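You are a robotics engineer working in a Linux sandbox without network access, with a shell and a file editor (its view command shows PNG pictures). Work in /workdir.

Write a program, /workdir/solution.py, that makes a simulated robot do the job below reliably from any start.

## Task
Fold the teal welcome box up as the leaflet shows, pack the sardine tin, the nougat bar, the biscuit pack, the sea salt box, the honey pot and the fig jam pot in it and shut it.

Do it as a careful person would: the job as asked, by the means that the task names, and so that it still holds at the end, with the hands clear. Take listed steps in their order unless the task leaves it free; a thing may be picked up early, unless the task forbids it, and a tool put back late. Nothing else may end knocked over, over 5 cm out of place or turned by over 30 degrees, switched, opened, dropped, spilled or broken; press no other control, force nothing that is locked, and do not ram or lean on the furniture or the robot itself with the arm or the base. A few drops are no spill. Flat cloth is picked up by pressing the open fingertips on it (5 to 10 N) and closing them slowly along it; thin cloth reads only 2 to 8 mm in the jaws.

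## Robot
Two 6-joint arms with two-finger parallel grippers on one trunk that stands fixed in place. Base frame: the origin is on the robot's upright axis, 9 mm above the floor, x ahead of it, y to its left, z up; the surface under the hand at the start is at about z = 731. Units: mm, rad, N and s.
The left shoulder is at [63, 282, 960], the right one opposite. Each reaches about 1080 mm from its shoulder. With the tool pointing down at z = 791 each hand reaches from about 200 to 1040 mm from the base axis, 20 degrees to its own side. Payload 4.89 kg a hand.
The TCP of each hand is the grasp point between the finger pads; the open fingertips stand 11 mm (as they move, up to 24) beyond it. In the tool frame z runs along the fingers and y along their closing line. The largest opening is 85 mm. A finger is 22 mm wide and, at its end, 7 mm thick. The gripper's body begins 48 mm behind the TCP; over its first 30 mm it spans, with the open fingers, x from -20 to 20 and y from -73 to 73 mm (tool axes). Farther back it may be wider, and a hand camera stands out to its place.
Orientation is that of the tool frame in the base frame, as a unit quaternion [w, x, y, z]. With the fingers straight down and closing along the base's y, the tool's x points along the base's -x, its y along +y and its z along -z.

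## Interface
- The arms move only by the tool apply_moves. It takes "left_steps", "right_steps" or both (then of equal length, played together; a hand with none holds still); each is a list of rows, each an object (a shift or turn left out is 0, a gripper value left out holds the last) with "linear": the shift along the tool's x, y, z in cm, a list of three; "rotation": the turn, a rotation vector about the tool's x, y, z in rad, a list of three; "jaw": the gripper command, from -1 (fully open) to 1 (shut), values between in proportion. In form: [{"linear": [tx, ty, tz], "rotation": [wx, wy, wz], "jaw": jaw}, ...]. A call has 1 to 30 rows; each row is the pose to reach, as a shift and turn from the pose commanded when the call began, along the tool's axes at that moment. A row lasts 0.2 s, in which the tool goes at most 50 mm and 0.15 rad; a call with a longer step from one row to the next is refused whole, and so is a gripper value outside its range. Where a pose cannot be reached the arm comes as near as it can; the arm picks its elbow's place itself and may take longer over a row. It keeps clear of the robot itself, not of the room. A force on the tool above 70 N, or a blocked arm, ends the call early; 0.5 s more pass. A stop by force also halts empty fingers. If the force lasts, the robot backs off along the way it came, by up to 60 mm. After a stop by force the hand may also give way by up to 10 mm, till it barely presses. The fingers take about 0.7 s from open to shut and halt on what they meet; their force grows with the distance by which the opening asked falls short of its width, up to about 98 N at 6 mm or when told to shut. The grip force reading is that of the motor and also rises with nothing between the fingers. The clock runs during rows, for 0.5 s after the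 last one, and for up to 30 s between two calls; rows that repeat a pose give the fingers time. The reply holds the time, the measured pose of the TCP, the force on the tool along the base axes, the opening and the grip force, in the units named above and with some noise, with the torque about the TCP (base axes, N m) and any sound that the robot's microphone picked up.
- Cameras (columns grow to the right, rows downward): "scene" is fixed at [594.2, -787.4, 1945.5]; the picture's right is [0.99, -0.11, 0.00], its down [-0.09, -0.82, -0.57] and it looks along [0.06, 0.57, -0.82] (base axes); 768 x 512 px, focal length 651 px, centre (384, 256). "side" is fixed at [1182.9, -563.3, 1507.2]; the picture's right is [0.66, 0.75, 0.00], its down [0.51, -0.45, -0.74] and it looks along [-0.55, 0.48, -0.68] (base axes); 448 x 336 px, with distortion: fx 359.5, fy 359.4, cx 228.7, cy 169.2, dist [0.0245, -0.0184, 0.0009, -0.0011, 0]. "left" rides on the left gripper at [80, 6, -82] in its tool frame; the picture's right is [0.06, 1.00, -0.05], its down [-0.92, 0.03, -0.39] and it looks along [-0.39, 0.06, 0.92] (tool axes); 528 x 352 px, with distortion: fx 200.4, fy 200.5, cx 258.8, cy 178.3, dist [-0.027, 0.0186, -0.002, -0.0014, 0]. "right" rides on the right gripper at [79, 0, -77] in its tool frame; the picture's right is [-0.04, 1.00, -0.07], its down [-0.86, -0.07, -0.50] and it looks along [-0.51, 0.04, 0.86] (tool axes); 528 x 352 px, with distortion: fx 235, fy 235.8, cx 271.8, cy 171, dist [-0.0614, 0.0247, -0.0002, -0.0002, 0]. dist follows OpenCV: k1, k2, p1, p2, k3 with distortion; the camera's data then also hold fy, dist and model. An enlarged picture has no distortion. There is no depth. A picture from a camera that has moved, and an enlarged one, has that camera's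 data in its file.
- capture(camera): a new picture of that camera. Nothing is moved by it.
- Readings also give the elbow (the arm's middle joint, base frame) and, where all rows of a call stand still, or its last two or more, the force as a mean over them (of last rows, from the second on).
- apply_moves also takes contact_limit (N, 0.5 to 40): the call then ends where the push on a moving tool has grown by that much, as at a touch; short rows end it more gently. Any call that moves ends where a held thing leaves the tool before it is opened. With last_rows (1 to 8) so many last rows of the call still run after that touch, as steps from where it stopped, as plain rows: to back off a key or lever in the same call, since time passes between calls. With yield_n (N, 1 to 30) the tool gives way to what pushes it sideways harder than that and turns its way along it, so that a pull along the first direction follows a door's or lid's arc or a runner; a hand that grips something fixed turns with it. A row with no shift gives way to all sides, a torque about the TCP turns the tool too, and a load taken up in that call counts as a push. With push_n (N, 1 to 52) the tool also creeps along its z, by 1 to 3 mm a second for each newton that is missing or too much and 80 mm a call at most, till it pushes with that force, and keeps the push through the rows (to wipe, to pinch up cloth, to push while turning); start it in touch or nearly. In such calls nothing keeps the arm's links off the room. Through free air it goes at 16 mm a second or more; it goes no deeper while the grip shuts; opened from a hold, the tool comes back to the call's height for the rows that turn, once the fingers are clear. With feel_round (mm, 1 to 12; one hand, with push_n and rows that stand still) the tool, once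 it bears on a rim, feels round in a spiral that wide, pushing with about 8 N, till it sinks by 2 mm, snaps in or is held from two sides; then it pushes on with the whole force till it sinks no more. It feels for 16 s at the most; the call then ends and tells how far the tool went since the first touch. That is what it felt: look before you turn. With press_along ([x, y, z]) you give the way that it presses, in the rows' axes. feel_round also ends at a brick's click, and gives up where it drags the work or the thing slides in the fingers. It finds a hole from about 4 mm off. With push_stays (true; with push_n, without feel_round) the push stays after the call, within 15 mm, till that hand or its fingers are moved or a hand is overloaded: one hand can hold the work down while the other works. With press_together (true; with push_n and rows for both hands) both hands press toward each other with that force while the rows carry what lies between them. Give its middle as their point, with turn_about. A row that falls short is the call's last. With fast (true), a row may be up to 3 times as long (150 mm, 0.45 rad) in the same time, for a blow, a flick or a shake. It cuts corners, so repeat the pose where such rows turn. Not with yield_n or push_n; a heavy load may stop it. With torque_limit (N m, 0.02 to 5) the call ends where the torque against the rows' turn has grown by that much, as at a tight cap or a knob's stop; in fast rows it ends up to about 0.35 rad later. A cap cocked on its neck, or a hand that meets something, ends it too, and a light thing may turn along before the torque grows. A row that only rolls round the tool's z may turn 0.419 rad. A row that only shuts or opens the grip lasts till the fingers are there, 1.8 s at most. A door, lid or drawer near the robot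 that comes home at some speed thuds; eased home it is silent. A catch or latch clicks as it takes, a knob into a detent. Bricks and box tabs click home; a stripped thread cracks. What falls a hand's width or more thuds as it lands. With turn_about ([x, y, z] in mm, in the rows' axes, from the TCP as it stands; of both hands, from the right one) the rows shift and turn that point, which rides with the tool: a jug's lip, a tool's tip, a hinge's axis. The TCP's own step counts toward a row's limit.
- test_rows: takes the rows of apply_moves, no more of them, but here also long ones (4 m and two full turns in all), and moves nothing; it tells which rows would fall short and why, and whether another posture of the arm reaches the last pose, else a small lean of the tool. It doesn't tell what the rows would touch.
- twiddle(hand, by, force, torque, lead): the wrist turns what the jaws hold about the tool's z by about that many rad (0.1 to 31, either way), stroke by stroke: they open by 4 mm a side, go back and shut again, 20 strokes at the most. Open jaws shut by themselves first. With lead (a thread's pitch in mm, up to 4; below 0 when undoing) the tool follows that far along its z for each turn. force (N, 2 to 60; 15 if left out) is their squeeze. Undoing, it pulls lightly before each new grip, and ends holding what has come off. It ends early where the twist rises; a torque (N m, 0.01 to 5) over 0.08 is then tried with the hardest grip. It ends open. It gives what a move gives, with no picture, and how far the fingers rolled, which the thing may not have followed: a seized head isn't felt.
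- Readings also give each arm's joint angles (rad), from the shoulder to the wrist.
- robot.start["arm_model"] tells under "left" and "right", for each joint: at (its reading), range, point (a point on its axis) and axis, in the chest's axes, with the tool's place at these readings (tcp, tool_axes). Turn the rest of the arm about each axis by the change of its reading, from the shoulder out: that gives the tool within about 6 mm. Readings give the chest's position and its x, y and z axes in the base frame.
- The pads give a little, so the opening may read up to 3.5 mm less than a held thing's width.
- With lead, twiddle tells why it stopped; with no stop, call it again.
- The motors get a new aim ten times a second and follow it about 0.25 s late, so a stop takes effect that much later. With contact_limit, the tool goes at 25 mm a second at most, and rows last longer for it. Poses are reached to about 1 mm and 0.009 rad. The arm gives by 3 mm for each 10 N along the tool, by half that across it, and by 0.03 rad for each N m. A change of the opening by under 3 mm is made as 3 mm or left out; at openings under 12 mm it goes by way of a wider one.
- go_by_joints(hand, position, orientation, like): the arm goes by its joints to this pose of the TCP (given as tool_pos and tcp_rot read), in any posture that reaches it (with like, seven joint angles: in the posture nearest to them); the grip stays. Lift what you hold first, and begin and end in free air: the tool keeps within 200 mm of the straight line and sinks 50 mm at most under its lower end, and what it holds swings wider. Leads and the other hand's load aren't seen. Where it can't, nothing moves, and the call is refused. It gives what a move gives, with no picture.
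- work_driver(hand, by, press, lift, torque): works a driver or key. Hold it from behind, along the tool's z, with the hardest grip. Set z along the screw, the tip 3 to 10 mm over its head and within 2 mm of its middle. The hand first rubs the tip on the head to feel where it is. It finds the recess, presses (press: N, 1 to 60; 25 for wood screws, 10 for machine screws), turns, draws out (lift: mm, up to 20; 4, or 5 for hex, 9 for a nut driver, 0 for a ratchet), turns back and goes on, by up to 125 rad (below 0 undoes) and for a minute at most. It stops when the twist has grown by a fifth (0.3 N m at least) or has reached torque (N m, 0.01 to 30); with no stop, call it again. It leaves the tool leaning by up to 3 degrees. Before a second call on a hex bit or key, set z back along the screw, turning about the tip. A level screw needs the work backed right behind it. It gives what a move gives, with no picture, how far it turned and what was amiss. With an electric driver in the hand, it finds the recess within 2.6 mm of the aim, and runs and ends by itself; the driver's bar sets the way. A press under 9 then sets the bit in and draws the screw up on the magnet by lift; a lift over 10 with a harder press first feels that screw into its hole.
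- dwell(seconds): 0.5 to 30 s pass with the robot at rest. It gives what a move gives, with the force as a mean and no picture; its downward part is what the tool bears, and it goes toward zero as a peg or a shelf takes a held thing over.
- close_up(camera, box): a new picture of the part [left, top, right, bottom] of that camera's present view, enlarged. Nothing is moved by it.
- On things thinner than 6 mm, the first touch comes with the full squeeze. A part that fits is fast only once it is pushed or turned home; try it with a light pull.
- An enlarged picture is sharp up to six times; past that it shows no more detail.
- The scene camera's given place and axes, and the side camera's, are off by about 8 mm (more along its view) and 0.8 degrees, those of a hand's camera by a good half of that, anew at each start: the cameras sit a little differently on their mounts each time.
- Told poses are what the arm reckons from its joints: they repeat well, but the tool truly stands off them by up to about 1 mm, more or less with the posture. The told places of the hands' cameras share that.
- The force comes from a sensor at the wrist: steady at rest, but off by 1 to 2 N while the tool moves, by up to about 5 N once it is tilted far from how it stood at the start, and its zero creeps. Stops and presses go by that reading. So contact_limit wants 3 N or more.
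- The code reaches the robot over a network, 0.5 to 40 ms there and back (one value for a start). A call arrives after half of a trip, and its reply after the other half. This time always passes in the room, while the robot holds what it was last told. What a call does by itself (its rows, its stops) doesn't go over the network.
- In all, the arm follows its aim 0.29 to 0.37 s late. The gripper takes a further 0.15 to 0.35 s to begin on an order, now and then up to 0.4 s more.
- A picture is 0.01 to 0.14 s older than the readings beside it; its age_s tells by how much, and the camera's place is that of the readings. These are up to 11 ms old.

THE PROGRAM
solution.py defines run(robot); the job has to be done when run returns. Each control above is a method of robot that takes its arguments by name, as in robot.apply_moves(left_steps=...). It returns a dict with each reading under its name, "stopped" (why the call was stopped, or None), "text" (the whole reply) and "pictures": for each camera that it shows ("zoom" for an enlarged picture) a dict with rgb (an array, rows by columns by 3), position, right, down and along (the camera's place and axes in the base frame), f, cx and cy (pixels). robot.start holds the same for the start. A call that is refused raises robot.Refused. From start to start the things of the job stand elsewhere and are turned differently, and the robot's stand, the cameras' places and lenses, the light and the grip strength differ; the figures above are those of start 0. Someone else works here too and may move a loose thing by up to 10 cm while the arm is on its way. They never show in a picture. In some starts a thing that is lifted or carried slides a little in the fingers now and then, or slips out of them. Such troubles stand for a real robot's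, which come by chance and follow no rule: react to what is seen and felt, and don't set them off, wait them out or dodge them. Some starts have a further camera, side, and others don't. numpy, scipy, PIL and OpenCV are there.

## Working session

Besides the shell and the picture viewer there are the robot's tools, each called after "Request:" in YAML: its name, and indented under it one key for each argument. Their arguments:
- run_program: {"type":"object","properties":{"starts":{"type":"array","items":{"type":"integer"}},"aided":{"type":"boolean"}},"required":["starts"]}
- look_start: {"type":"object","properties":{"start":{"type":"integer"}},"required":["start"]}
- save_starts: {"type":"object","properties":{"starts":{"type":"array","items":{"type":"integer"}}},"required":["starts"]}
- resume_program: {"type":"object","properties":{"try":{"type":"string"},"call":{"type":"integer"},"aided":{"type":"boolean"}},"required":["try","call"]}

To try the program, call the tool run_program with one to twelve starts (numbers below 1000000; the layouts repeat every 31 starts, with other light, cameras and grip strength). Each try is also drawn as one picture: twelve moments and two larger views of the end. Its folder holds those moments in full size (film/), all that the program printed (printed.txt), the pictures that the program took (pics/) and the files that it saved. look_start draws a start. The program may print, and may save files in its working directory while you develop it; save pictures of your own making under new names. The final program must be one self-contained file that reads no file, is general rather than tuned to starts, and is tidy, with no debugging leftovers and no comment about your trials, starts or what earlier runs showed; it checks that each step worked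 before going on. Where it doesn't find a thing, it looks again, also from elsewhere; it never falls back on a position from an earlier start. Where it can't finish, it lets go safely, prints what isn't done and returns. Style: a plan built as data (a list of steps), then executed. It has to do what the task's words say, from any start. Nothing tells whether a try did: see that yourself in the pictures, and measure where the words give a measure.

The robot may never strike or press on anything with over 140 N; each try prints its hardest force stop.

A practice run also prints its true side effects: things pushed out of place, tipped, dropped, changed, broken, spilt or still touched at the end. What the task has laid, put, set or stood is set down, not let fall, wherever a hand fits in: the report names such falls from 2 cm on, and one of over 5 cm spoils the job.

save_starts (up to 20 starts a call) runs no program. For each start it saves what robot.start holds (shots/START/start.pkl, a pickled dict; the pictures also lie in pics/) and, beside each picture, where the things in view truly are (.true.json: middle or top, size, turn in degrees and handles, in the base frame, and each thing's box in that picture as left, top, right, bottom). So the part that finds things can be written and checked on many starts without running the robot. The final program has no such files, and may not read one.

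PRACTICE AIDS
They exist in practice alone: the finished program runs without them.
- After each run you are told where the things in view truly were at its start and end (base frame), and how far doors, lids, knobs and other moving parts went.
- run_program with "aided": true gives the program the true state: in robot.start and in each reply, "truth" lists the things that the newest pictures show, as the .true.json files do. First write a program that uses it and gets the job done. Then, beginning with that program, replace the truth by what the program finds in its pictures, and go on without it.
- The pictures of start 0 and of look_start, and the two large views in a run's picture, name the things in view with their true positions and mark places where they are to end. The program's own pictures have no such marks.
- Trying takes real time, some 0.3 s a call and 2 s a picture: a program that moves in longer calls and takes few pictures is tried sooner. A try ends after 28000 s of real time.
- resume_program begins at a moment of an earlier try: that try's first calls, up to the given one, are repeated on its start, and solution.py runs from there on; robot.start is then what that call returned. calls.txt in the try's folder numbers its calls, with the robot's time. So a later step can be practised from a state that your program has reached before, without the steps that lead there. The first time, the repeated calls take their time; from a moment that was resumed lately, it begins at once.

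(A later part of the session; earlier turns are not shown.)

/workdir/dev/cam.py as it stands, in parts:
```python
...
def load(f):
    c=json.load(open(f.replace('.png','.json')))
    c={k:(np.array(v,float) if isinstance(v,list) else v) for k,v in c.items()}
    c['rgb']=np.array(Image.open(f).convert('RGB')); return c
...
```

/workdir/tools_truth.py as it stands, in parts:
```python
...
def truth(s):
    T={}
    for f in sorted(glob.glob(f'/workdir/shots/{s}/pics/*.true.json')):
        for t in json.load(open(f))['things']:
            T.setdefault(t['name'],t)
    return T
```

Request:
resume_program:
  try: "031_start13"
  call: 98
  aided: true

```text
start 13: the program ran to its end; ended at 236 s after 41 calls; force stops 0; side effects: welcome box roll is still touched; picture: runs/032_start13/film.png
truly, at the start (base frame, mm): teal welcome box middle [711.0, 33.0, 740.0], turned -177.0 degrees; sardine tin middle [1054.0, -274.0, 750.0], turned 179.0 degrees; teal welcome box inside top [712.0, 31.0, 741.0], turned -177.0 degrees; nougat bar middle [750.0, 278.0, 749.0], turned 88.0 degrees; biscuit pack middle [780.0, -466.0, 753.0], turned 120.0 degrees; sea salt box middle [948.0, -241.0, 756.0], turned -77.0 degrees; honey pot middle [706.0, 401.0, 758.0], turned 107.0 degrees; fig jam pot middle [630.0, 349.0, 758.0], turned -138.0 degrees; teal welcome box inner wall middle [702.0, 199.0, 740.0], turned to -0.0 degrees (shut 90.0, open 0.0); teal welcome box wall top middle [704.0, 172.0, 740.0], turned to -0.0 degrees (shut 90.0, open 0.0); teal welcome box front wall middle [705.0, 144.0, 740.0], turned to -0.0 degrees (shut 90.0, open 0.0); teal welcome box right front ear middle [584.0, 139.0, 740.0], turned to -0.0 degrees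 (shut 90.0, open 0.0); teal welcome box left front ear middle [826.0, 152.0, 740.0], turned to -0.0 degrees (shut 90.0, open 0.0); teal welcome box right side middle [590.0, 26.0, 740.0], turned to -0.0 degrees (shut 90.0, open 0.0); tennis ball middle [895.0, 422.0, 775.0], turned -29.0 degrees; teal welcome box left side middle [832.0, 40.0, 740.0], turned to 0.0 degrees (shut 90.0, open 0.0)
truly, at the end (base frame, mm): teal welcome box middle [709.0, 34.0, 740.0], turned -177.0 degrees; sardine tin middle [1054.0, -274.0, 750.0], turned 179.0 degrees; teal welcome box inside top [709.0, 32.0, 741.0], turned -177.0 degrees; nougat bar middle [750.0, 278.0, 749.0], turned 88.0 degrees; biscuit pack middle [780.0, -466.0, 753.0], turned 120.0 degrees; sea salt box middle [948.0, -241.0, 756.0], turned -77.0 degrees; honey pot middle [706.0, 401.0, 758.0], turned 107.0 degrees; fig jam pot middle [630.0, 349.0, 758.0], turned -138.0 degrees; teal welcome box inner wall middle [705.0, 114.0, 764.0], turned to 83.7 degrees (shut 90.0, open 0.0); teal welcome box wall top middle [705.0, 118.0, 788.0], turned to 95.4 degrees (shut 90.0, open 0.0); teal welcome box front wall middle [705.0, 121.0, 764.0], turned to 89.4 degrees (shut 90.0, open 0.0); teal welcome box right front ear middle [638.0, 114.0, 764.0], turned to 89.6 degrees (shut 90.0, open 0.0); teal welcome box left side middle [805.0, 39.0, 764.0], turned to 90.2 degrees (shut 90.0, open 0.0); teal welcome box right side middle [613.0, 29.0, 764.0], turned to 89.9 degrees (shut 90.0, open 0.0); teal welcome box left back ear middle [782.0, -46.0, 764.0], turned to 90.0 degrees (shut 90.0, open 0.0); teal welcome box right back ear middle [644.0, -54.0, 764.0], turned to 86.6 degrees (shut 90.0, open 0.0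)
truly, parts that move: teal welcome box inner wall turns from 90 (shut) to 0 (open) degrees: -0 at the start, -0 to 109 on the way, 83.7 at the end; teal welcome box wall top turns from 90 (shut) to 0 (open) degrees: -0 at the start, -0 to 95.4 on the way, 95.4 at the end; teal welcome box front wall turns from 90 (shut) to 0 (open) degrees: -0 at the start, -0 to 90.1 on the way, 89.4 at the end; teal welcome box right front ear turns from 90 (shut) to 0 (open) degrees: -0 at the start, -0 to 89.7 on the way, 89.6 at the end; teal welcome box left front ear turns from 90 (shut) to 0 (open) degrees: -0 at the start, -0 to -0 on the way, -0 at the end; teal welcome box right side turns from 90 (shut) to 0 (open) degrees: -0 at the start, -0 to 90 on the way, 89.9 at the end; teal welcome box left side turns from 90 (shut) to 0 (open) degrees: 0 at the start, 0 to 90.2 on the way, 90.2 at the end; teal welcome box back wall turns from 90 (shut) to 0 (open) degrees: 0 at the start, -0.9 to 77.7 on the way, 77.7 at the end
ool_pos', 'right_tcp_rot', 'right_wrist_force', 'right_still pressing with', 'right_torque', 'right_width', 'right_grasp_force', 'right_joint angles', 'right_elbow', "left joints allow a turn about the tool's z of", 'chest position', 'chest axes', 'truth', 'pictures']
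WT=89 IW=90 FW=89 RFE=90 LS=90 RS=90 LBE=-31 box[0. 0. 2.] -177.0 tilt0
hold [ 2.9 -0.1 32.5] [ -1.8 -24.8  17.6]
RBE=156 IW=84 WT=95 FW=89 RS=90 RFE=90 LS=90 box[2.  0.9 2. ] -177.0 tilt0
IW=84 WT=95 FW=89 RFE=90 RBE=87 LS=90 RS=90 box[2.  0.9 2. ] -177.0 tilt0
LBE=162 IW=84 WT=95 FW=89 LS=90 RS=90 RBE=87 box[2.  0.9 2. ] -177.0 tilt0
IW=84 WT=95 FW=89 LBE=90 LS=90 RS=90 RBE=87 box[2.  0.9 2. ] -177.0 tilt0
  zoom  IW=84 WT=95 FW=89 LBE=90 LS=90 RS=90 RBE=87 box[2.  0.9 2. ] -177.0 tilt0
edge t215 r tip[  0.2 352.3   0.4] err[-0.6  4.2  1.4] F[0.3 7.7 4. ] w26.0 IW=84 WT=95 FW=89 LS=90 RS=90 LBE=90 box[ 2.  -0.1  2. ] -177.0 tilt0
swap t218 r tip[  0.2 351.3   7.6] err[ 0.3  2.6 -0.5] F[-0.   3.7  0.5] w26.0 IW=84 WT=95 FW=89 LS=90 RS=90 LBE=90 LID=2 box[ 2.  -0.1  2. ] -177.0 tilt0
L 253.4701575304776
(8, 0, -2.5) t220 r tip[ -0.7 348.7  20.3] err[-0.7  2.7 -0.6] F[0.  6.  0.3] w26.0 IW=84 WT=95 FW=89 LS=90 RS=90 LID=5 LBE=90 box[ 2.  -0.1  2. ] -177.0 tilt0
(9, 35, -2.5) t221 r tip[ -0.5 337.3  21.7] err[-0.5  2.   0.2] F[-0.   5.3  0.2] w26.0 IW=84 WT=95 FW=89 LS=90 RS=90 LBE=90 LID=6 box[ 2.  -0.1  2. ] -177.0 tilt0
(20, 35, -3) t222 r tip[  0.2 323.3  67.3] err[ 0.2  0.4 -0.6] F[-0.5  3.  -0.7] w26.0 LF=1 IW=84 WT=95 FW=89 LS=90 RS=90 LID=10 LBE=90 box[ 2.  -0.1  2. ] -177.0 tilt0
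(30, 30, -3) t224 r tip[ -0.2 306.  107. ] err[-0.2  0.1 -0.6] F[-0.2  2.4 -0.8] w26.0 LF=2 IW=84 WT=95 FW=90 LS=90 RS=90 LID=14 LBE=90 box[ 2.  -0.1  3. ] -177.0 tilt1
(60, 10, -3) t226 r tip[  0.2 219.4 199.9] err[ 0.2 -0.7 -1.3] F[ 0.6  1.9 -0.8] w26.0 LF=2 IW=84 WT=95 FW=89 LS=90 RS=90 LID=20 LBE=90 box[ 2.  -0.1  2. ] -177.0 tilt0
(90, 0, -3) t228 r tip[  0.1  96.6 234.6] err[ 0.1 -0.9 -1.9] F[ 0.3  0.9 -0.4] w26.0 LF=2 IW=84 WT=95 FW=89 LS=90 RS=90 LID=19 BW=75 box[ 2.  -0.1  2. ] -177.0 tilt0
(92, 0, -3) t228 r tip[ -0.1  88.2 234.5] err[-0.1 -0.6 -1.8] F[ 0.4  1.5 -0.3] w26.0 LF=2 IW=84 WT=95 FW=89 LS=90 RS=90 LID=18 BW=78 box[ 2.  -0.1  2. ] -177.0 tilt0
  zoom  LF=2 IW=84 WT=95 FW=89 RFE=90 LS=90 RS=90 LID=18 box[ 2.  -0.1  2. ] -177.0 tilt0
rest t232 r tip[  0.2 359.3  92. ] err[ 0.2 -0.2 -0.1] F[ 0.1  0.9 -0.3] w26.0 IW=84 WT=95 FW=89 RFE=90 LF=1 LS=90 RS=90 LBE=90 box[ 2.  -0.1  2. ] -177.0 tilt0
```

```bash
cd /workdir; ls; ls dev; cat runs/032*/printed.txt | head -80
```

```text
dev
mont.py
pics
runs
shots
solution.py
start0
tools_truth.py
cam.py
e1.py
e2.py
e3.py
e4.py
e5.py
e6.py
e7.py
e8.py
e9.py
lib0.py
steps0.py
steps1.py
steps2.py
steps3.py
   >> heard: click, click
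48 t169 l tip[  0.  -74.3  50.7] err[0.  0.7 2.7] F[1.9 1.7 5.9] w0.0 WT=81 IW=98 FW=90 RFE=90 LS=90 RS=90 LBE=-31 box[0. 0. 2.] -177.0 tilt0
44 t170 l tip[ -0.4 -74.4  49.9] err[-0.4  0.6  5.9] F[ 3.4  0.8 11.6] w0.0 WT=81 IW=98 FW=90 RFE=90 LS=90 RS=90 LBE=-31 box[0. 0. 2.] -177.0 tilt0
40 t171 l tip[ -0.6 -72.4  46.7] err[-0.6  2.6  6.7] F[ 1.   6.  13.3] w0.0 WT=89 IW=90 FW=89 RFE=90 LS=90 RS=90 LBE=-31 box[0. 0. 2.] -177.0 tilt0
['stopped', 'text', 't', 'left_tool_pos', 'left_tcp_rot', 'left_wrist_force', 'left_torque', 'left_width', 'left_grasp_force', 'left_joint angles', 'left_elbow', 'right_tool_pos', 'right_tcp_rot', 'right_wrist_force', 'right_still pressing with', 'right_torque', 'right_width', 'right_grasp_force', 'right_joint angles', 'right_elbow', "left joints allow a turn about the tool's z of", 'chest position', 'chest axes', 'truth', 'pictures']
WT=89 IW=90 FW=89 RFE=90 LS=90 RS=90 LBE=-31 box[0. 0. 2.] -177.0 tilt0
hold [ 2.9 -0.1 32.5] [ -1.8 -24.8  17.6]
RBE=156 IW=84 WT=95 FW=89 RS=90 RFE=90 LS=90 box[2.  0.9 2. ] -177.0 tilt0
IW=84 WT=95 FW=89 RFE=90 RBE=87 LS=90 RS=90 box[2.  0.9 2. ] -177.0 tilt0
LBE=162 IW=84 WT=95 FW=89 LS=90 RS=90 RBE=87 box[2.  0.9 2. ] -177.0 tilt0
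IW=84 WT=95 FW=89 LBE=90 LS=90 RS=90 RBE=87 box[2.  0.9 2. ] -177.0 tilt0
  zoom  IW=84 WT=95 FW=89 LBE=90 LS=90 RS=90 RBE=87 box[2.  0.9 2. ] -177.0 tilt0
edge t215 r tip[  0.2 352.3   0.4] err[-0.6  4.2  1.4] F[0.3 7.7 4. ] w26.0 IW=84 WT=95 FW=89 LS=90 RS=90 LBE=90 box[ 2.  -0.1  2. ] -177.0 tilt0
swap t218 r tip[  0.2 351.3   7.6] err[ 0.3  2.6 -0.5] F[-0.   3.7  0.5] w26.0 IW=84 WT=95 FW=89 LS=90 RS=90 LBE=90 LID=2 box[ 2.  -0.1  2. ] -177.0 tilt0
L 253.4701575304776
(8, 0, -2.5) t220 r tip[ -0.7 348.7  20.3] err[-0.7  2.7 -0.6] F[0.  6.  0.3] w26.0 IW=84 WT=95 FW=89 LS=90 RS=90 LID=5 LBE=90 box[ 2.  -0.1  2. ] -177.0 tilt0
(9, 35, -2.5) t221 r tip[ -0.5 337.3  21.7] err[-0.5  2.   0.2] F[-0.   5.3  0.2] w26.0 IW=84 WT=95 FW=89 LS=90 RS=90 LBE=90 LID=6 box[ 2.  -0.1  2. ] -177.0 tilt0
(20, 35, -3) t222 r tip[  0.2 323.3  67.3] err[ 0.2  0.4 -0.6] F[-0.5  3.  -0.7] w26.0 LF=1 IW=84 WT=95 FW=89 LS=90 RS=90 LID=10 LBE=90 box[ 2.  -0.1  2. ] -177.0 tilt0
(30, 30, -3) t224 r tip[ -0.2 306.  107. ] err[-0.2  0.1 -0.6] F[-0.2  2.4 -0.8] w26.0 LF=2 IW=84 WT=95 FW=90 LS=90 RS=90 LID=14 LBE=90 box[ 2.  -0.1  3. ] -177.0 tilt1
(60, 10, -3) t226 r tip[  0.2 219.4 199.9] err[ 0.2 -0.7 -1.3] F[ 0.6  1.9 -0.8] w26.0 LF=2 IW=84 WT=95 FW=89 LS=90 RS=90 LID=20 LBE=90 box[ 2.  -0.1  2. ] -177.0 tilt0
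(90, 0, -3) t228 r tip[  0.1  96.6 234.6] err[ 0.1 -0.9 -1.9] F[ 0.3  0.9 -0.4] w26.0 LF=2 IW=84 WT=95 FW=89 LS=90 RS=90 LID=19 BW=75 box[ 2.  -0.1  2. ] -177.0 tilt0
(92, 0, -3) t228 r tip[ -0.1  88.2 234.5] err[-0.1 -0.6 -1.8] F[ 0.4  1.5 -0.3] w26.0 LF=2 IW=84 WT=95 FW=89 LS=90 RS=90 LID=18 BW=78 box[ 2.  -0.1  2. ] -177.0 tilt0
  zoom  LF=2 IW=84 WT=95 FW=89 RFE=90 LS=90 RS=90 LID=18 box[ 2.  -0.1  2. ] -177.0 tilt0
rest t232 r tip[  0.2 359.3  92. ] err[ 0.2 -0.2 -0.1] F[ 0.1  0.9 -0.3] w26.0 IW=84 WT=95 FW=89 RFE=90 LF=1 LS=90 RS=90 LBE=90 box[ 2.  -0.1  2. ] -177.0 tilt0
```

```bash
cd /workdir; cat dev/lib0.py dev/steps1.py dev/steps2.py dev/steps3.py dev/e7.py dev/e8.py
```

```text
import numpy as np, cv2, pickle
from scipy.spatial.transform import Rotation as Rot, Slerp
from PIL import Image
np.set_printoptions(precision=1,suppress=True,linewidth=200)
TIP=24.0
def tiplen(w): return 24-56.9+np.sqrt(57.15**2-(w/2-5.2)**2)
def V(*a): return np.array(a,float)
def unit(v): v=np.asarray(v,float); return v/np.linalg.norm(v)
def rot(axis,deg): return Rot.from_rotvec(unit(axis)*np.radians(deg)).as_matrix()
def q2R(q): return Rot.from_quat([q[1],q[2],q[3],q[0]]).as_matrix()
X,Y,Z=np.eye(3)
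def axes(z,x):
    z=unit(z); x=np.asarray(x,float); x=unit(x-z*(x@z)); return np.column_stack([x,np.cross(z,x),z])
class Rig:
    def __init__(s,robot):
        s.r=robot; s.last=robot.start; s.cmd={}; s.jaw={}; s.T={}; s.n=0
        for h in('left','right'):
            s.cmd[h]=s.meas(h); s.jaw[h]=85.
        s.note(robot.start)
    def note(s,r):
        if 'left_tool_pos' in r: s.last=r
        s.fresh=[]
        for t in r.get('truth') or []: s.T[t['name']]=t; s.fresh.append(t)
    def meas(s,h): return V(*s.last[h+'_tool_pos']),q2R(s.last[h+'_tcp_rot'])
    def force(s,h): return V(*s.last[h+'_wrist_force'])
    def frame(s):
        b=s.T['teal welcome box']; s.O=V(*b['centre'][:2],b['foot_top_z'][0]); s.B=rot(Z,b['yaw'])
    def W(s,p,R,w=0): R=s.B@R; return s.O+s.B@V(*p)-tiplen(w)*R[:,2],R
    def tip(s,h,cmd=False):
        p,R=s.cmd[h] if cmd else s.meas(h); return s.B.T@(p+tiplen(s.jaw[h])*R[:,2]-s.O)
    def rows(s,paths,**kw):
        n=max(len(p) for p in paths.values())
        for i in range(0,n,30):
            a={}; end={}
            for h,P in paths.items():
                P=(P+[P[-1]]*(n-len(P)))[i:i+30]; p0,R0=s.cmd[h]; L=[]
                for p,R,j in P:
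                    d=dict(linear=list(R0.T@(p-p0)/10),rotation=list(Rot.from_matrix(R0.T@R).as_rotvec()))
                    if j is not None: d['jaw']=j
                    L.append(d)
                a[h+'_steps']=L; end[h]=P[-1][:2]
            r=s.r.apply_moves(**a,**kw); s.note(r)
            for h in paths: s.cmd[h]=s.meas(h) if r['stopped'] or 'push_n' in kw else end[h]
            for l in r['text'].split('\n'):
                if not l.startswith(('t:','left_','right_','left joints','right joints','chest','stopped')): print('   >>',l[:230])
            if 'out of reach' in r['text'] or 'passed its limit' in r['text']: raise RuntimeError('short')
            if r['stopped'] and 'held thing' in r['stopped']:
                k=i+int(r['stopped'].split()[3])-1
                return s.rows({h:(P[min(k,len(P)-1):]) for h,P in paths.items()},**kw)
            if r['stopped']: print('STOP',r['stopped'][:100]) if 'as was asked' not in r['stopped'] else 0; return r
        return r
    def go(s,step=40,turn=.14,hold=0,kw={},**goals):
        """goals: hand=[(tip in box frame,R in box frame[,width]),...]"""
        goals={h:(g if isinstance(g,list) else [g]) for h,g in goals.items()}
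        m=max(len(g) for g in goals.values()); cur={h:(s.tip(h,True),s.B.T@s.cmd[h][1]) for h in goals}; paths={h:[] for h in goals}
        for k in range(m):
            G={h:g[min(k,len(g)-1)] for h,g in goals.items()}; n=1
            for h,g in G.items():
                a=Rot.from_matrix(cur[h][1].T@g[1]).magnitude()
                n=max(n,int(np.ceil((np.linalg.norm(V(*g[0])-cur[h][0])+a*TIP)/step-1e-6)),int(np.ceil(a/turn)))
            for h,g in G.items():
                w=Rot.from_matrix(cur[h][1].T@g[1]).as_rotvec()
                for i in range(1,n+1):
                    t=i/n; j=None if len(g)<3 else 1-2*g[2]/85; wd=s.jaw[h] if len(g)<3 else s.jaw[h]*(1-t)+t*g[2]
                    paths[h].append((*s.W(cur[h][0]*(1-t)+t*V(*g[0]),cur[h][1]@Rot.from_rotvec(w*t).as_matrix(),wd),j))
                cur[h]=(V(*g[0]),g[1])
                if len(g)>2: s.jaw[h]=g[2]
        for h in paths: paths[h]+=[paths[h][-1]]*hold
        return s.rows(paths,**kw)
    def say(s,tag='',hands=('left','right')):
        print(tag,'t%.0f'%s.last['t'],*['%s tip%s err%s F%s w%.1f'%(h[0],s.tip(h),s.tip(h)-s.tip(h,True),s.B.T@s.force(h),s.last[h+'_width']) for h in hands],s.ang())
    def ang(s):
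        ab=lambda n:''.join(w[0] for w in n.split()[3:]).upper() if n!='teal welcome box lid' else 'LID'
        o=' '.join('%s=%.0f'%(ab(t['name']),t['now']) for t in s.fresh if 'now' in t and abs(t['now'])>0.6)
        for t in s.fresh:
            if t['name']=='teal welcome box': o+=' box%s %s tilt%s'%(s.B.T@(V(*t['centre'])-s.O),t['yaw'],t['tilt'])
        return o
    def zoom(s,p=(0,0,20),r=170,cam='scene',tag=''):
        c=CAMS[cam]; d=s.O+s.B@V(*p)-c['position']; z=d@c['along']; u=c['cx']+c['f']*(d@c['right'])/z; v=c['cy']+c['f']*(d@c['down'])/z; k=c['f']*r/z
        H,Wd=c['rgb'].shape[:2]
        q=s.r.close_up(camera=cam,box=[int(max(0,u-k)),int(max(0,v-k*2/3)),int(min(Wd,u+k)),int(min(H,v+k*2/3))]); s.note(q); print('  zoom',tag,s.ang()); return q

    def hold(s,h,p,R,n=30):
        s.go(**{h:[((p[0],p[1],90),R,0),((p[0],p[1],10),R)]}); f0=s.force(h)
        s.go(**{h:((p[0],p[1],-5),R)},step=1.5,kw=dict(contact_limit=4))
        kw=dict(push_n=n,push_stays=True,press_along=list(R.T@-Z))
        s.go(**{h:(s.tip(h,True),R)},hold=4,kw=kw)
        for i in range(2):
            f=s.B.T@(s.force(h)-f0); 
            if np.hypot(*f[:2])<3: break
            s.go(**{h:(s.tip(h,True)+V(f[0],f[1],0)/3.5,R)},hold=3,kw=kw)
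        print('hold',s.B.T@(s.force(h)-f0),s.tip(h))
    def release(s,h,up=90):
        s.go(**{h:(s.tip(h,True)+Z*up,s.B.T@s.cmd[h][1])}); print('rel err',s.tip(h)-s.tip(h,True)); s.cmd[h]=s.meas(h)
D=axes(-Z,X)
def cs(t): return np.cos(np.radians(t)),np.sin(np.radians(t))
def gait(g,h,p,d,lift,n=12,w=26,cam=-1,m=1):
    """p: expected point on the edge"""
    H=[h]; p=V(*p); R0=axes(-Z,cam*d); t=m*np.cross(Z,d); a=w/2+7; p=p+a*t
    oA=R0.T@(11*d+a*t); oB=R0.T@(11*d-a*t)
    R1=rot(Z,-4*m)@R0
    at=lambda P,R,o=oA:(P-R@o,R,w)
    g.go(**{h:[at(p-7*d+80*Z,R1),at(p-7*d+8*Z,R1)]}); g.cmd[h]=g.meas(h); f0=g.force(h)
    g.go(**{h:[at(p-7*d-1*Z,R1),at(p+3*d-1*Z,R1)]},step=4); e=g.tip(h)+R1@oA; g.say('edge',H)
    q=e+d*n*.36; roll=np.degrees(np.arcsin(lift/(2*a)))
    R2=rot(d,roll*m)@R1; R3=rot(d,roll*m)@rot(Z,4*m)@R0
    g.go(**{h:[at(q-.3*Z,R1),at(q+(lift+.5)*Z+d*.7,R2),at(q-2*a*t*cs(roll)[0]+1*Z+d*.7,R3,oB)]},turn=.05); g.say('swap',H)
    return e-a*t,R0
def side(g,s,Ts,y=45):
    h='right'; H=[h]; w=26
    g.go(right=[(V(g.tip('right')[0],130,100),D,w),((s*163,130,100),D)])
    e,R=gait(g,h,(s*146,y,0),-s*X,7,w=w,cam=-s,m=s); hx=s*e[0]-49.1; print('hx',hx)
    def arc(t,r,n=1.5): c,sn=cs(t); return (V(s*(hx+11+r*c+n*sn),y,1.5+r*sn-n*c),D)
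    g.go(right=[(V(s*(hx+11+46.5*cs(t)[0]+1.5*cs(t)[1]),y,49.5*cs(t)[1]-7),D) for t in (12,20,30,40,50,60)]+[arc(75,40),arc(90,37)]); g.say('90',H)
    g.go(right=(*arc(95,39),0))
    dz=9
    for T in Ts:
        g.go(right=[arc(t,40) for t in (112,125,140)]+[(arc(T,40)[0]-dz*Z,D)],step=15,hold=0); dz=min(14,dz+.7*(g.tip(h)[2]-arc(T,40)[0][2]-2.7)); a=g.ang(); f=np.linalg.norm(g.force('right'))
    print(a,f)
    g.go(right=[arc(t,37,1.5) for t in (120,100,80,65)]+[((s*135,y,90),D)]); print(g.ang())
def front(g,x=12):
    h='left'; H=[h]
    g.go(left=((0,-203,90),D)); g.note(g.r.capture(camera='left'))
    e,R=gait(g,h,(x,-189.5,0),Y,11,w=26)
    at=lambda y,z:((x,y-11,z),R,26); hy=e[1]+102.8
    g.go(left=[at(hy-100*cs(t)[0],103*cs(t)[1]-11) for t in (12,20,28)]+[at(hy-46-53*cs(t)[0],14+53*cs(t)[1]-11-(t-40)/12) for t in (50,65,80,95)]+[at(hy-36,44)]); g.say('hook',H)
    g.go(left=[at(hy-56,44),at(hy-56,-.5),at(hy-46.5,-.5)],step=15); g.say('bend',H)
    for t in (15,30,45,60):
        c,s=cs(t); g.go(left=at(hy-1.5-45.5*c,49*s-max(0,t-30)/4),step=6); g.say(t,H)
    g.go(left=at(hy-6,38),step=8); g.say('up',H); g.zoom((0,-100,30),120,'side')
    g.go(left=[at(hy-65,30),at(hy-70,100)],step=15); g.say('rest',H)
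    return hy
def roll(g,hy):
    H=['left']
    at=lambda y,z,w:((0,y-w/2,z),D,w)
    g.go(left=[at(hy-75,100,60),at(hy-75,76,60)])
    for y,z in ((-40,77),(-20,80),(0,80),(18,72),(31,58),(38,49)):
        g.go(left=at(hy+y,z,60),step=10); g.say((y,z),H)
    g.zoom((0,-100,30),120,'side')
    for b in (15,30,45,60,75,88):
        c,s=cs(b); y=6.8+36*c+.5*s
        g.go(left=at(hy+y,50.7-36*s-1.5*c,y+2.5),step=5,hold=2); g.say(b,H)
    g.zoom((0,-100,30),120,'side')
def ear(g,h,sx,sy,Ts,R=D):
    def at(t,r=35,z=25):
        c,sn=cs(t); d=V(-sx*sn,sy*c,0); n=V(sx*c,sy*sn,0)
        return (V(sx*96.5,sy*83.3,z)+r*d+n*(1.5+11*abs(n[0])+12.5*abs(n[1])),R,0)
    g.go(**{h:[at(-55,z=90),at(-55)]}); t0=-35
    for T in Ts:
        g.go(**{h:[at(t) for t in np.linspace(t0,T,int((T-t0)/15))]},step=25); t0=110
    print(g.ang())
    g.go(**{h:[at(t,r) for t,r in zip(np.linspace(T,65,6),np.linspace(35,42,6))]+[at(65,42,z=90)]},step=25); print(g.ang())
def front(g,x=12):
    h='left'; H=[h]
    g.go(left=((0,-203,90),D)); g.note(g.r.capture(camera='left'))
    e,R=gait(g,h,(x,-189.5,0),Y,12,w=26)
    at=lambda y,z,w=26:((x,y-11,z),R,w); hy=e[1]+102.8; print('hy',hy)
    g.go(left=[at(hy-100*cs(t)[0],103*cs(t)[1]-12) for t in (12,20,28)]+[at(hy-46-53*cs(t)[0],14+53*cs(t)[1]-12-(t-40)/12) for t in (50,65,76)]); g.say('hook',H)
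    pol=lambda a,r=78:(hy-r*cs(a)[0],1.5+r*cs(a)[1])
    g.go(left=[at(*pol(a)) for a in (52,62,72,82,90,100)]); g.say(100,H)
    for p in (pol(110),pol(117),(hy+41,60),(hy+43,50)):
        g.go(left=at(*p)); g.say(p,H)
    g.go(left=[at(hy+41,60)]+[at(*pol(a)) for a in (117,100,85)]+[at(hy-30,78),at(hy-60,75),at(hy-70,110)]); g.say('rest',H)
    return hy
def roll(g,hy,x=0):
    H=['left']
    def at(y,z,lam,w):
        Q=rot(X,lam)@D; return (V(x,hy+y,z)-w/2*V(0,*cs(lam)),Q,w)
    g.go(left=[at(-70,110,30,47),at(-60,75,30,47)])
    for y,z in ((-30,77),(-10,78),(10,75),(26,66),(35,57),(39,49)):
        g.go(left=at(y,z,30,47),step=10); g.say((y,z),H)
    g.zoom((0,-100,30),120,'side')
    for b,lam in ((15,24),(30,18),(45,12),(60,6),(75,0),(88,0)):
        c,s=cs(b); y=6.8+33*c+1*s
        g.go(left=at(y,50.7-33*s-1.5*c,lam,(y+2.5)/cs(lam)[0]),step=3,hold=2); g.say(b,H)
        if np.linalg.norm(g.force('left'))>35: break
    print(g.last['left_grasp_force']); g.zoom((0,-100,30),120,'side')
def panel(g,h,p,d,L,Ts,cam,m=1,dz=2,r=None,lift=7):
    """fold a flat panel of length L whose edge is at p, pushing along d"""
    H=[h]; r=r or L-9
    e,R=gait(g,h,p,d,lift,cam=cam,m=m); hp=e+d*L; hp[2]=0
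    def arc(t,r,n=1.5): c,sn=cs(t); return (hp-d*(11+r*c+n*sn)+Z*(1.5+r*sn-n*c),R)
    g.go(**{h:[(hp-d*(11+(L-2.8)*cs(t)[0]+1.5*cs(t)[1])+Z*(L*cs(t)[1]-7),R) for t in (15,22,30,40,50,60)]+[arc(75,r),arc(90,r)]}); g.say('90',H)
    g.go(**{h:(*arc(92,r),0)})
    for T in Ts:
        g.go(**{h:[arc(t,r) for t in np.linspace(min(T,120),T,4)[:-1]]+[(arc(T,r)[0]-dz*Z,R)]},step=15)
    g.say('crease',H)
    g.go(**{h:[arc(t,r) for t in np.linspace(T,45,7)]+[(arc(45,r)[0]+70*Z,R)]}); print(g.ang())
def back(g):
    h='right'; H=[h]
    g.go(right=[((0,200,120),D),((0,356,100),D)])
    e,R=gait(g,h,(0,338.8,0),-Y,14,n=8,cam=1); L=e[1]-86.5; print('L',L)
    o=R.T@V(0,-11,14)
    def at(t,lam,dr=0): Q=rot(X,-lam)@R; c,s=cs(t); return (V(0,86.5+(L+dr)*c,(L+dr)*s)-Q@o,Q)
    for P in ([(8,0,-2.5)],[(9,35,-2.5)],[(20,35,-3)],[(30,30,-3)],[(45,20,-3),(60,10,-3)],[(75,5,-3),(90,0,-3)],[(92,0,-3)]):
        g.go(right=[at(*p) for p in P],step=25); g.say(P[-1],H)
    g.zoom((0,100,80),200)
    g.go(right=[at(*p) for p in ((75,5,-3),(60,10,-3),(45,20,-3),(30,30,-3),(22,35,-3),(22,35,40))],step=25); g.say('rest',H)
    g.go(right=((0,380,230),D))
def run(robot):
    global CAMS
    CAMS=robot.start['pictures']
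    g=Rig(robot); g.frame()
    g.hold('left',(0,-58),rot(X,25)@D,50)
    side(g,-1,[156]*7); side(g,1,[156]*7); g.zoom()
    g.release('left',110); g.go(left=((0,-130,100),D)); g.hold('right',(0,55),rot(X,-25)@D,50)
    ear(g,'left',1,-1,[150]*3); ear(g,'left',-1,-1,[150]*3)
    roll(g,front(g))
def run(robot):
    global CAMS
    CAMS=pickle.load(open('/workdir/shots/13/start.pkl','rb'))['pictures']
    g=Rig(robot); g.note(robot.capture(camera='left')); g.frame(); g.jaw=dict(left=20,right=0); H=['left']; hy=-86
    g.go(left=((0,-75,70),D,0),hold=3)
    for z in (48,44,40):
        r=g.go(left=((0,-75,z),D),step=5); g.say(z,H)
    print(list(r.keys()))
    g.go(left=((0,-75,90),D)); print(g.ang())
    g.go(right=(g.tip('right')+Z*130,g.B.T@g.cmd['right'][1])); g.cmd['right']=g.meas('right')
    g.go(right=((0,150,110),D))
    g.hold('left',(0,-25),rot(X,25)@D,50)
    ear(g,'right',1,1,[162]*4); g.note(robot.capture(camera='right')); ear(g,'right',-1,1,[162]*4)
    g.zoom((0,200,0),200)
    back(g)
```

View /workdir/start0/pics/000_scene.png

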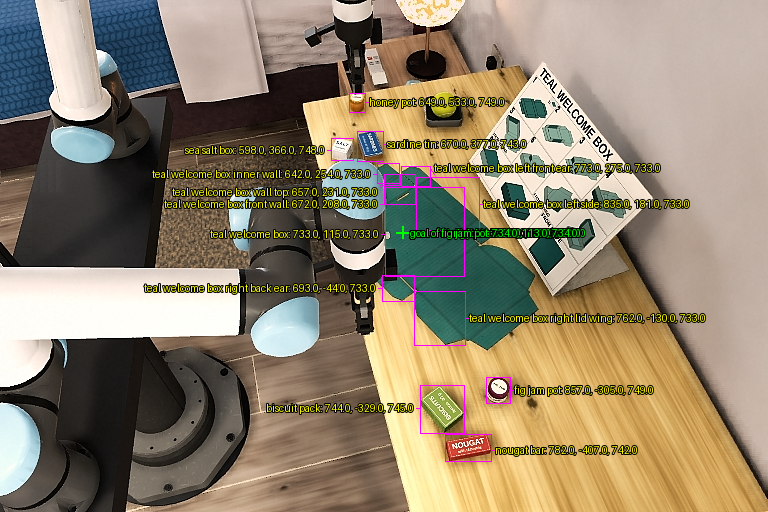

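```bash
cd /workdir; ls pics runs/032* runs/032*/pics; cat tools_truth.py dev/cam.py; python3 -c "
import json
for t in json.load(open('shots/13/pics/000_scene.true.json')): print(t)
"; tail -5 runs/032*/calls.txt
```

```text
pics:
a.png
b.png
m0.png
m1.png
m2.png
m3.png

runs/032_start13:
calls.txt
film
film.png
pics
printed.txt
solution.py

runs/032_start13/pics:
127_left.json
127_left.png
149_right.json
149_right.png
157_zoom.json
157_zoom.png
171_zoom.json
171_zoom.png
import json,glob,numpy as np
def truth(s):
    T={}
    for f in sorted(glob.glob(f'/workdir/shots/{s}/pics/*.true.json')):
        for t in json.load(open(f))['things']:
            T.setdefault(t['name'],t)
    return T
import json,numpy as np,cv2
from PIL import Image
def load(f):
    c=json.load(open(f.replace('.png','.json')))
    c={k:(np.array(v,float) if isinstance(v,list) else v) for k,v in c.items()}
    c['rgb']=np.array(Image.open(f).convert('RGB')); return c
def project(c,P):
    d=np.asarray(P,float)-c['position']; z=d@c['along']; x=d@c['right']/z; y=d@c['down']/z
    if 'dist' in c:
        k1,k2,p1,p2,k3=c['dist']; r2=x*x+y*y; k=1+r2*(k1+r2*(k2+r2*k3))
        x,y=x*k+2*p1*x*y+p2*(r2+2*x*x),y*k+p1*(r2+2*y*y)+2*p2*x*y
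    return np.stack([c['cx']+c['f']*x,c['cy']+c.get('fy',c['f'])*y],-1)
def rectify(c,O,u,v,ur,vr,s=3,grid=10):
    a=np.arange(ur[0]*s,ur[1]*s)/s; b=np.arange(vr[0]*s,vr[1]*s)/s
    P=O+a[None,:,None]*u+b[:,None,None]*v
    m=(project(c,P)-.5).astype(np.float32)
    im=cv2.remap(c['rgb'],m[...,0],m[...,1],cv2.INTER_CUBIC)
    if grid:
        o=im.copy()
        for x in range(-(-ur[0]//grid)*grid,ur[1],grid):
            cv2.line(o,(int((x-ur[0])*s),0),(int((x-ur[0])*s),9999),(255,0,0) if x%50==0 else (255,255,255),1)
        for y in range(-(-vr[0]//grid)*grid,vr[1],grid):
            cv2.line(o,(0,int((y-vr[0])*s)),(9999,int((y-vr[0])*s)),(255,0,0) if y%50==0 else (255,255,255),1)
        im=cv2.addWeighted(im,.7,o,.3,0)
        for x in range(-(-ur[0]//50)*50,ur[1],50): cv2.putText(im,str(x),(int((x-ur[0])*s),12),0,.4,(255,255,0))
        for y in range(-(-vr[0]//50)*50,vr[1],50): cv2.putText(im,str(y),(0,int((y-vr[0])*s)),0,.4,(255,255,0))
    return im
time_s
things
135 227.7 s apply_moves
136 228.5 s apply_moves
137 228.6 s close_up
138 232.4 s apply_moves
139 235.5 s apply_moves
```

```bash
cd /workdir; ls runs | head -40; ls runs/001*/pics runs/002*/pics; python3 -c "
from tools_truth import *
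for k,t in truth(13).items(): print(t)
"
```

```text
003_start5
004_start3
005_start3
006_start3
007_start3
008_start3
009_start17
010_start13
011_start13
012_start13
013_start13
014_start13
015_start13
016_start13
017_start13
018_start13
019_start13
020_start13
021_start13
022_start13
023_start13
024_start13
025_start13
026_start13
027_start13
028_start13
029_start13
030_start13
031_start13
032_start13
{'name': 'teal welcome box', 'centre': [711.0, 33.0, 740.0], 'size': [193.0, 173.0, 3.0], 'yaw': -177.0, 'tilt': 0, 'foot_top_z': [738.0, 741.0], 'box': [94, 82, 212, 190]}
{'name': 'sardine tin', 'centre': [1054.0, -274.0, 750.0], 'size': [83.0, 49.0, 23.0], 'yaw': 179.0, 'tilt': 0, 'foot_top_z': [738.0, 761.0], 'box': [62, 258, 95, 285]}
{'name': 'teal welcome box inside', 'top': [712.0, 31.0, 741.0], 'size': [166.0, 136.0], 'yaw': -177.0}
{'name': 'nougat bar', 'centre': [750.0, 278.0, 749.0], 'size': [86.0, 34.0, 21.0], 'yaw': 88.0, 'tilt': 0, 'foot_top_z': [738.0, 759.0], 'box': [264, 146, 311, 167]}
{'name': 'biscuit pack', 'centre': [780.0, -466.0, 753.0], 'size': [66.0, 44.0, 30.0], 'yaw': 120.0, 'tilt': 0, 'foot_top_z': [738.0, 768.0]}
{'name': 'sea salt box', 'centre': [948.0, -241.0, 756.0], 'size': [40.0, 40.0, 36.0], 'yaw': -77.0, 'tilt': 0, 'foot_top_z': [738.0, 774.0], 'box': [53, 232, 88, 257]}
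{'name': 'honey pot', 'centre': [706.0, 401.0, 758.0], 'size': [45.0, 45.0, 40.0], 'yaw': 107.0, 'tilt': 0, 'foot_top_z': [738.0, 778.0], 'box': [342, 117, 376, 148]}
{'name': 'fig jam pot', 'centre': [630.0, 349.0, 758.0], 'size': [45.0, 45.0, 40.0], 'yaw': -138.0, 'tilt': 0, 'foot_top_z': [738.0, 778.0], 'box': [316, 72, 350, 104]}
{'name': 'teal welcome box inner wall', 'centre': [702.0, 199.0, 740.0], 'handles': [[701.0, 216.0, 740.0]], 'moves': 'turns', 'axis': [1.0, 0.06, 0.0], 'pivot': [704.0, 175.0, 740.0], 'now': -0.0, 'shut_open': [90.0, 0.0], 'box': [222, 79, 262, 179]}
{'name': 'teal welcome box wall top', 'centre': [704.0, 172.0, 740.0], 'moves': 'turns', 'axis': [1.0, 0.06, 0.0], 'pivot': [704.0, 169.0, 740.0], 'now': -0.0, 'shut_open': [90.0, 0.0], 'box': [218, 81, 239, 179]}
{'name': 'teal welcome box front wall', 'centre': [705.0, 144.0, 740.0], 'moves': 'turns', 'axis': [1.0, 0.06, 0.0], 'pivot': [707.0, 120.0, 740.0], 'now': -0.0, 'shut_open': [90.0, 0.0], 'box': [189, 78, 236, 183]}
{'name': 'teal welcome box right front ear', 'centre': [584.0, 139.0, 740.0], 'handles': [[587.0, 162.0, 740.0]], 'moves': 'turns', 'axis': [1.0, 0.06, 0.0], 'pivot': [585.0, 110.0, 740.0], 'now': -0.0, 'shut_open': [90.0, 0.0], 'box': [180, 48, 222, 81]}
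{'name': 'teal welcome box left front ear', 'centre': [826.0, 152.0, 740.0], 'handles': [[815.0, 174.0, 740.0]], 'moves': 'turns', 'axis': [1.0, 0.06, 0.0], 'pivot': [828.0, 123.0, 740.0], 'now': -0.0, 'shut_open': [90.0, 0.0], 'box': [211, 181, 242, 201]}
{'name': 'teal welcome box right side', 'centre': [590.0, 26.0, 740.0], 'moves': 'turns', 'axis': [-0.06, 1.0, 0.0], 'pivot': [615.0, 28.0, 740.0], 'now': -0.0, 'shut_open': [90.0, 0.0], 'box': [82, 51, 188, 96]}
{'name': 'tennis ball', 'centre': [895.0, 422.0, 775.0], 'size': [66.0, 66.0, 66.0], 'yaw': -29.0, 'tilt': 0, 'foot_top_z': [742.0, 808.0], 'box': [341, 209, 373, 231]}
{'name': 'teal welcome box left side', 'centre': [832.0, 40.0, 740.0], 'moves': 'turns', 'axis': [0.06, -1.0, 0.0], 'pivot': [808.0, 38.0, 740.0], 'now': 0.0, 'shut_open': [90.0, 0.0], 'box': [135, 182, 216, 208]}ls: cannot access 'runs/001*/pics': No such file or directory
ls: cannot access 'runs/002*/pics': No such file or directory
```

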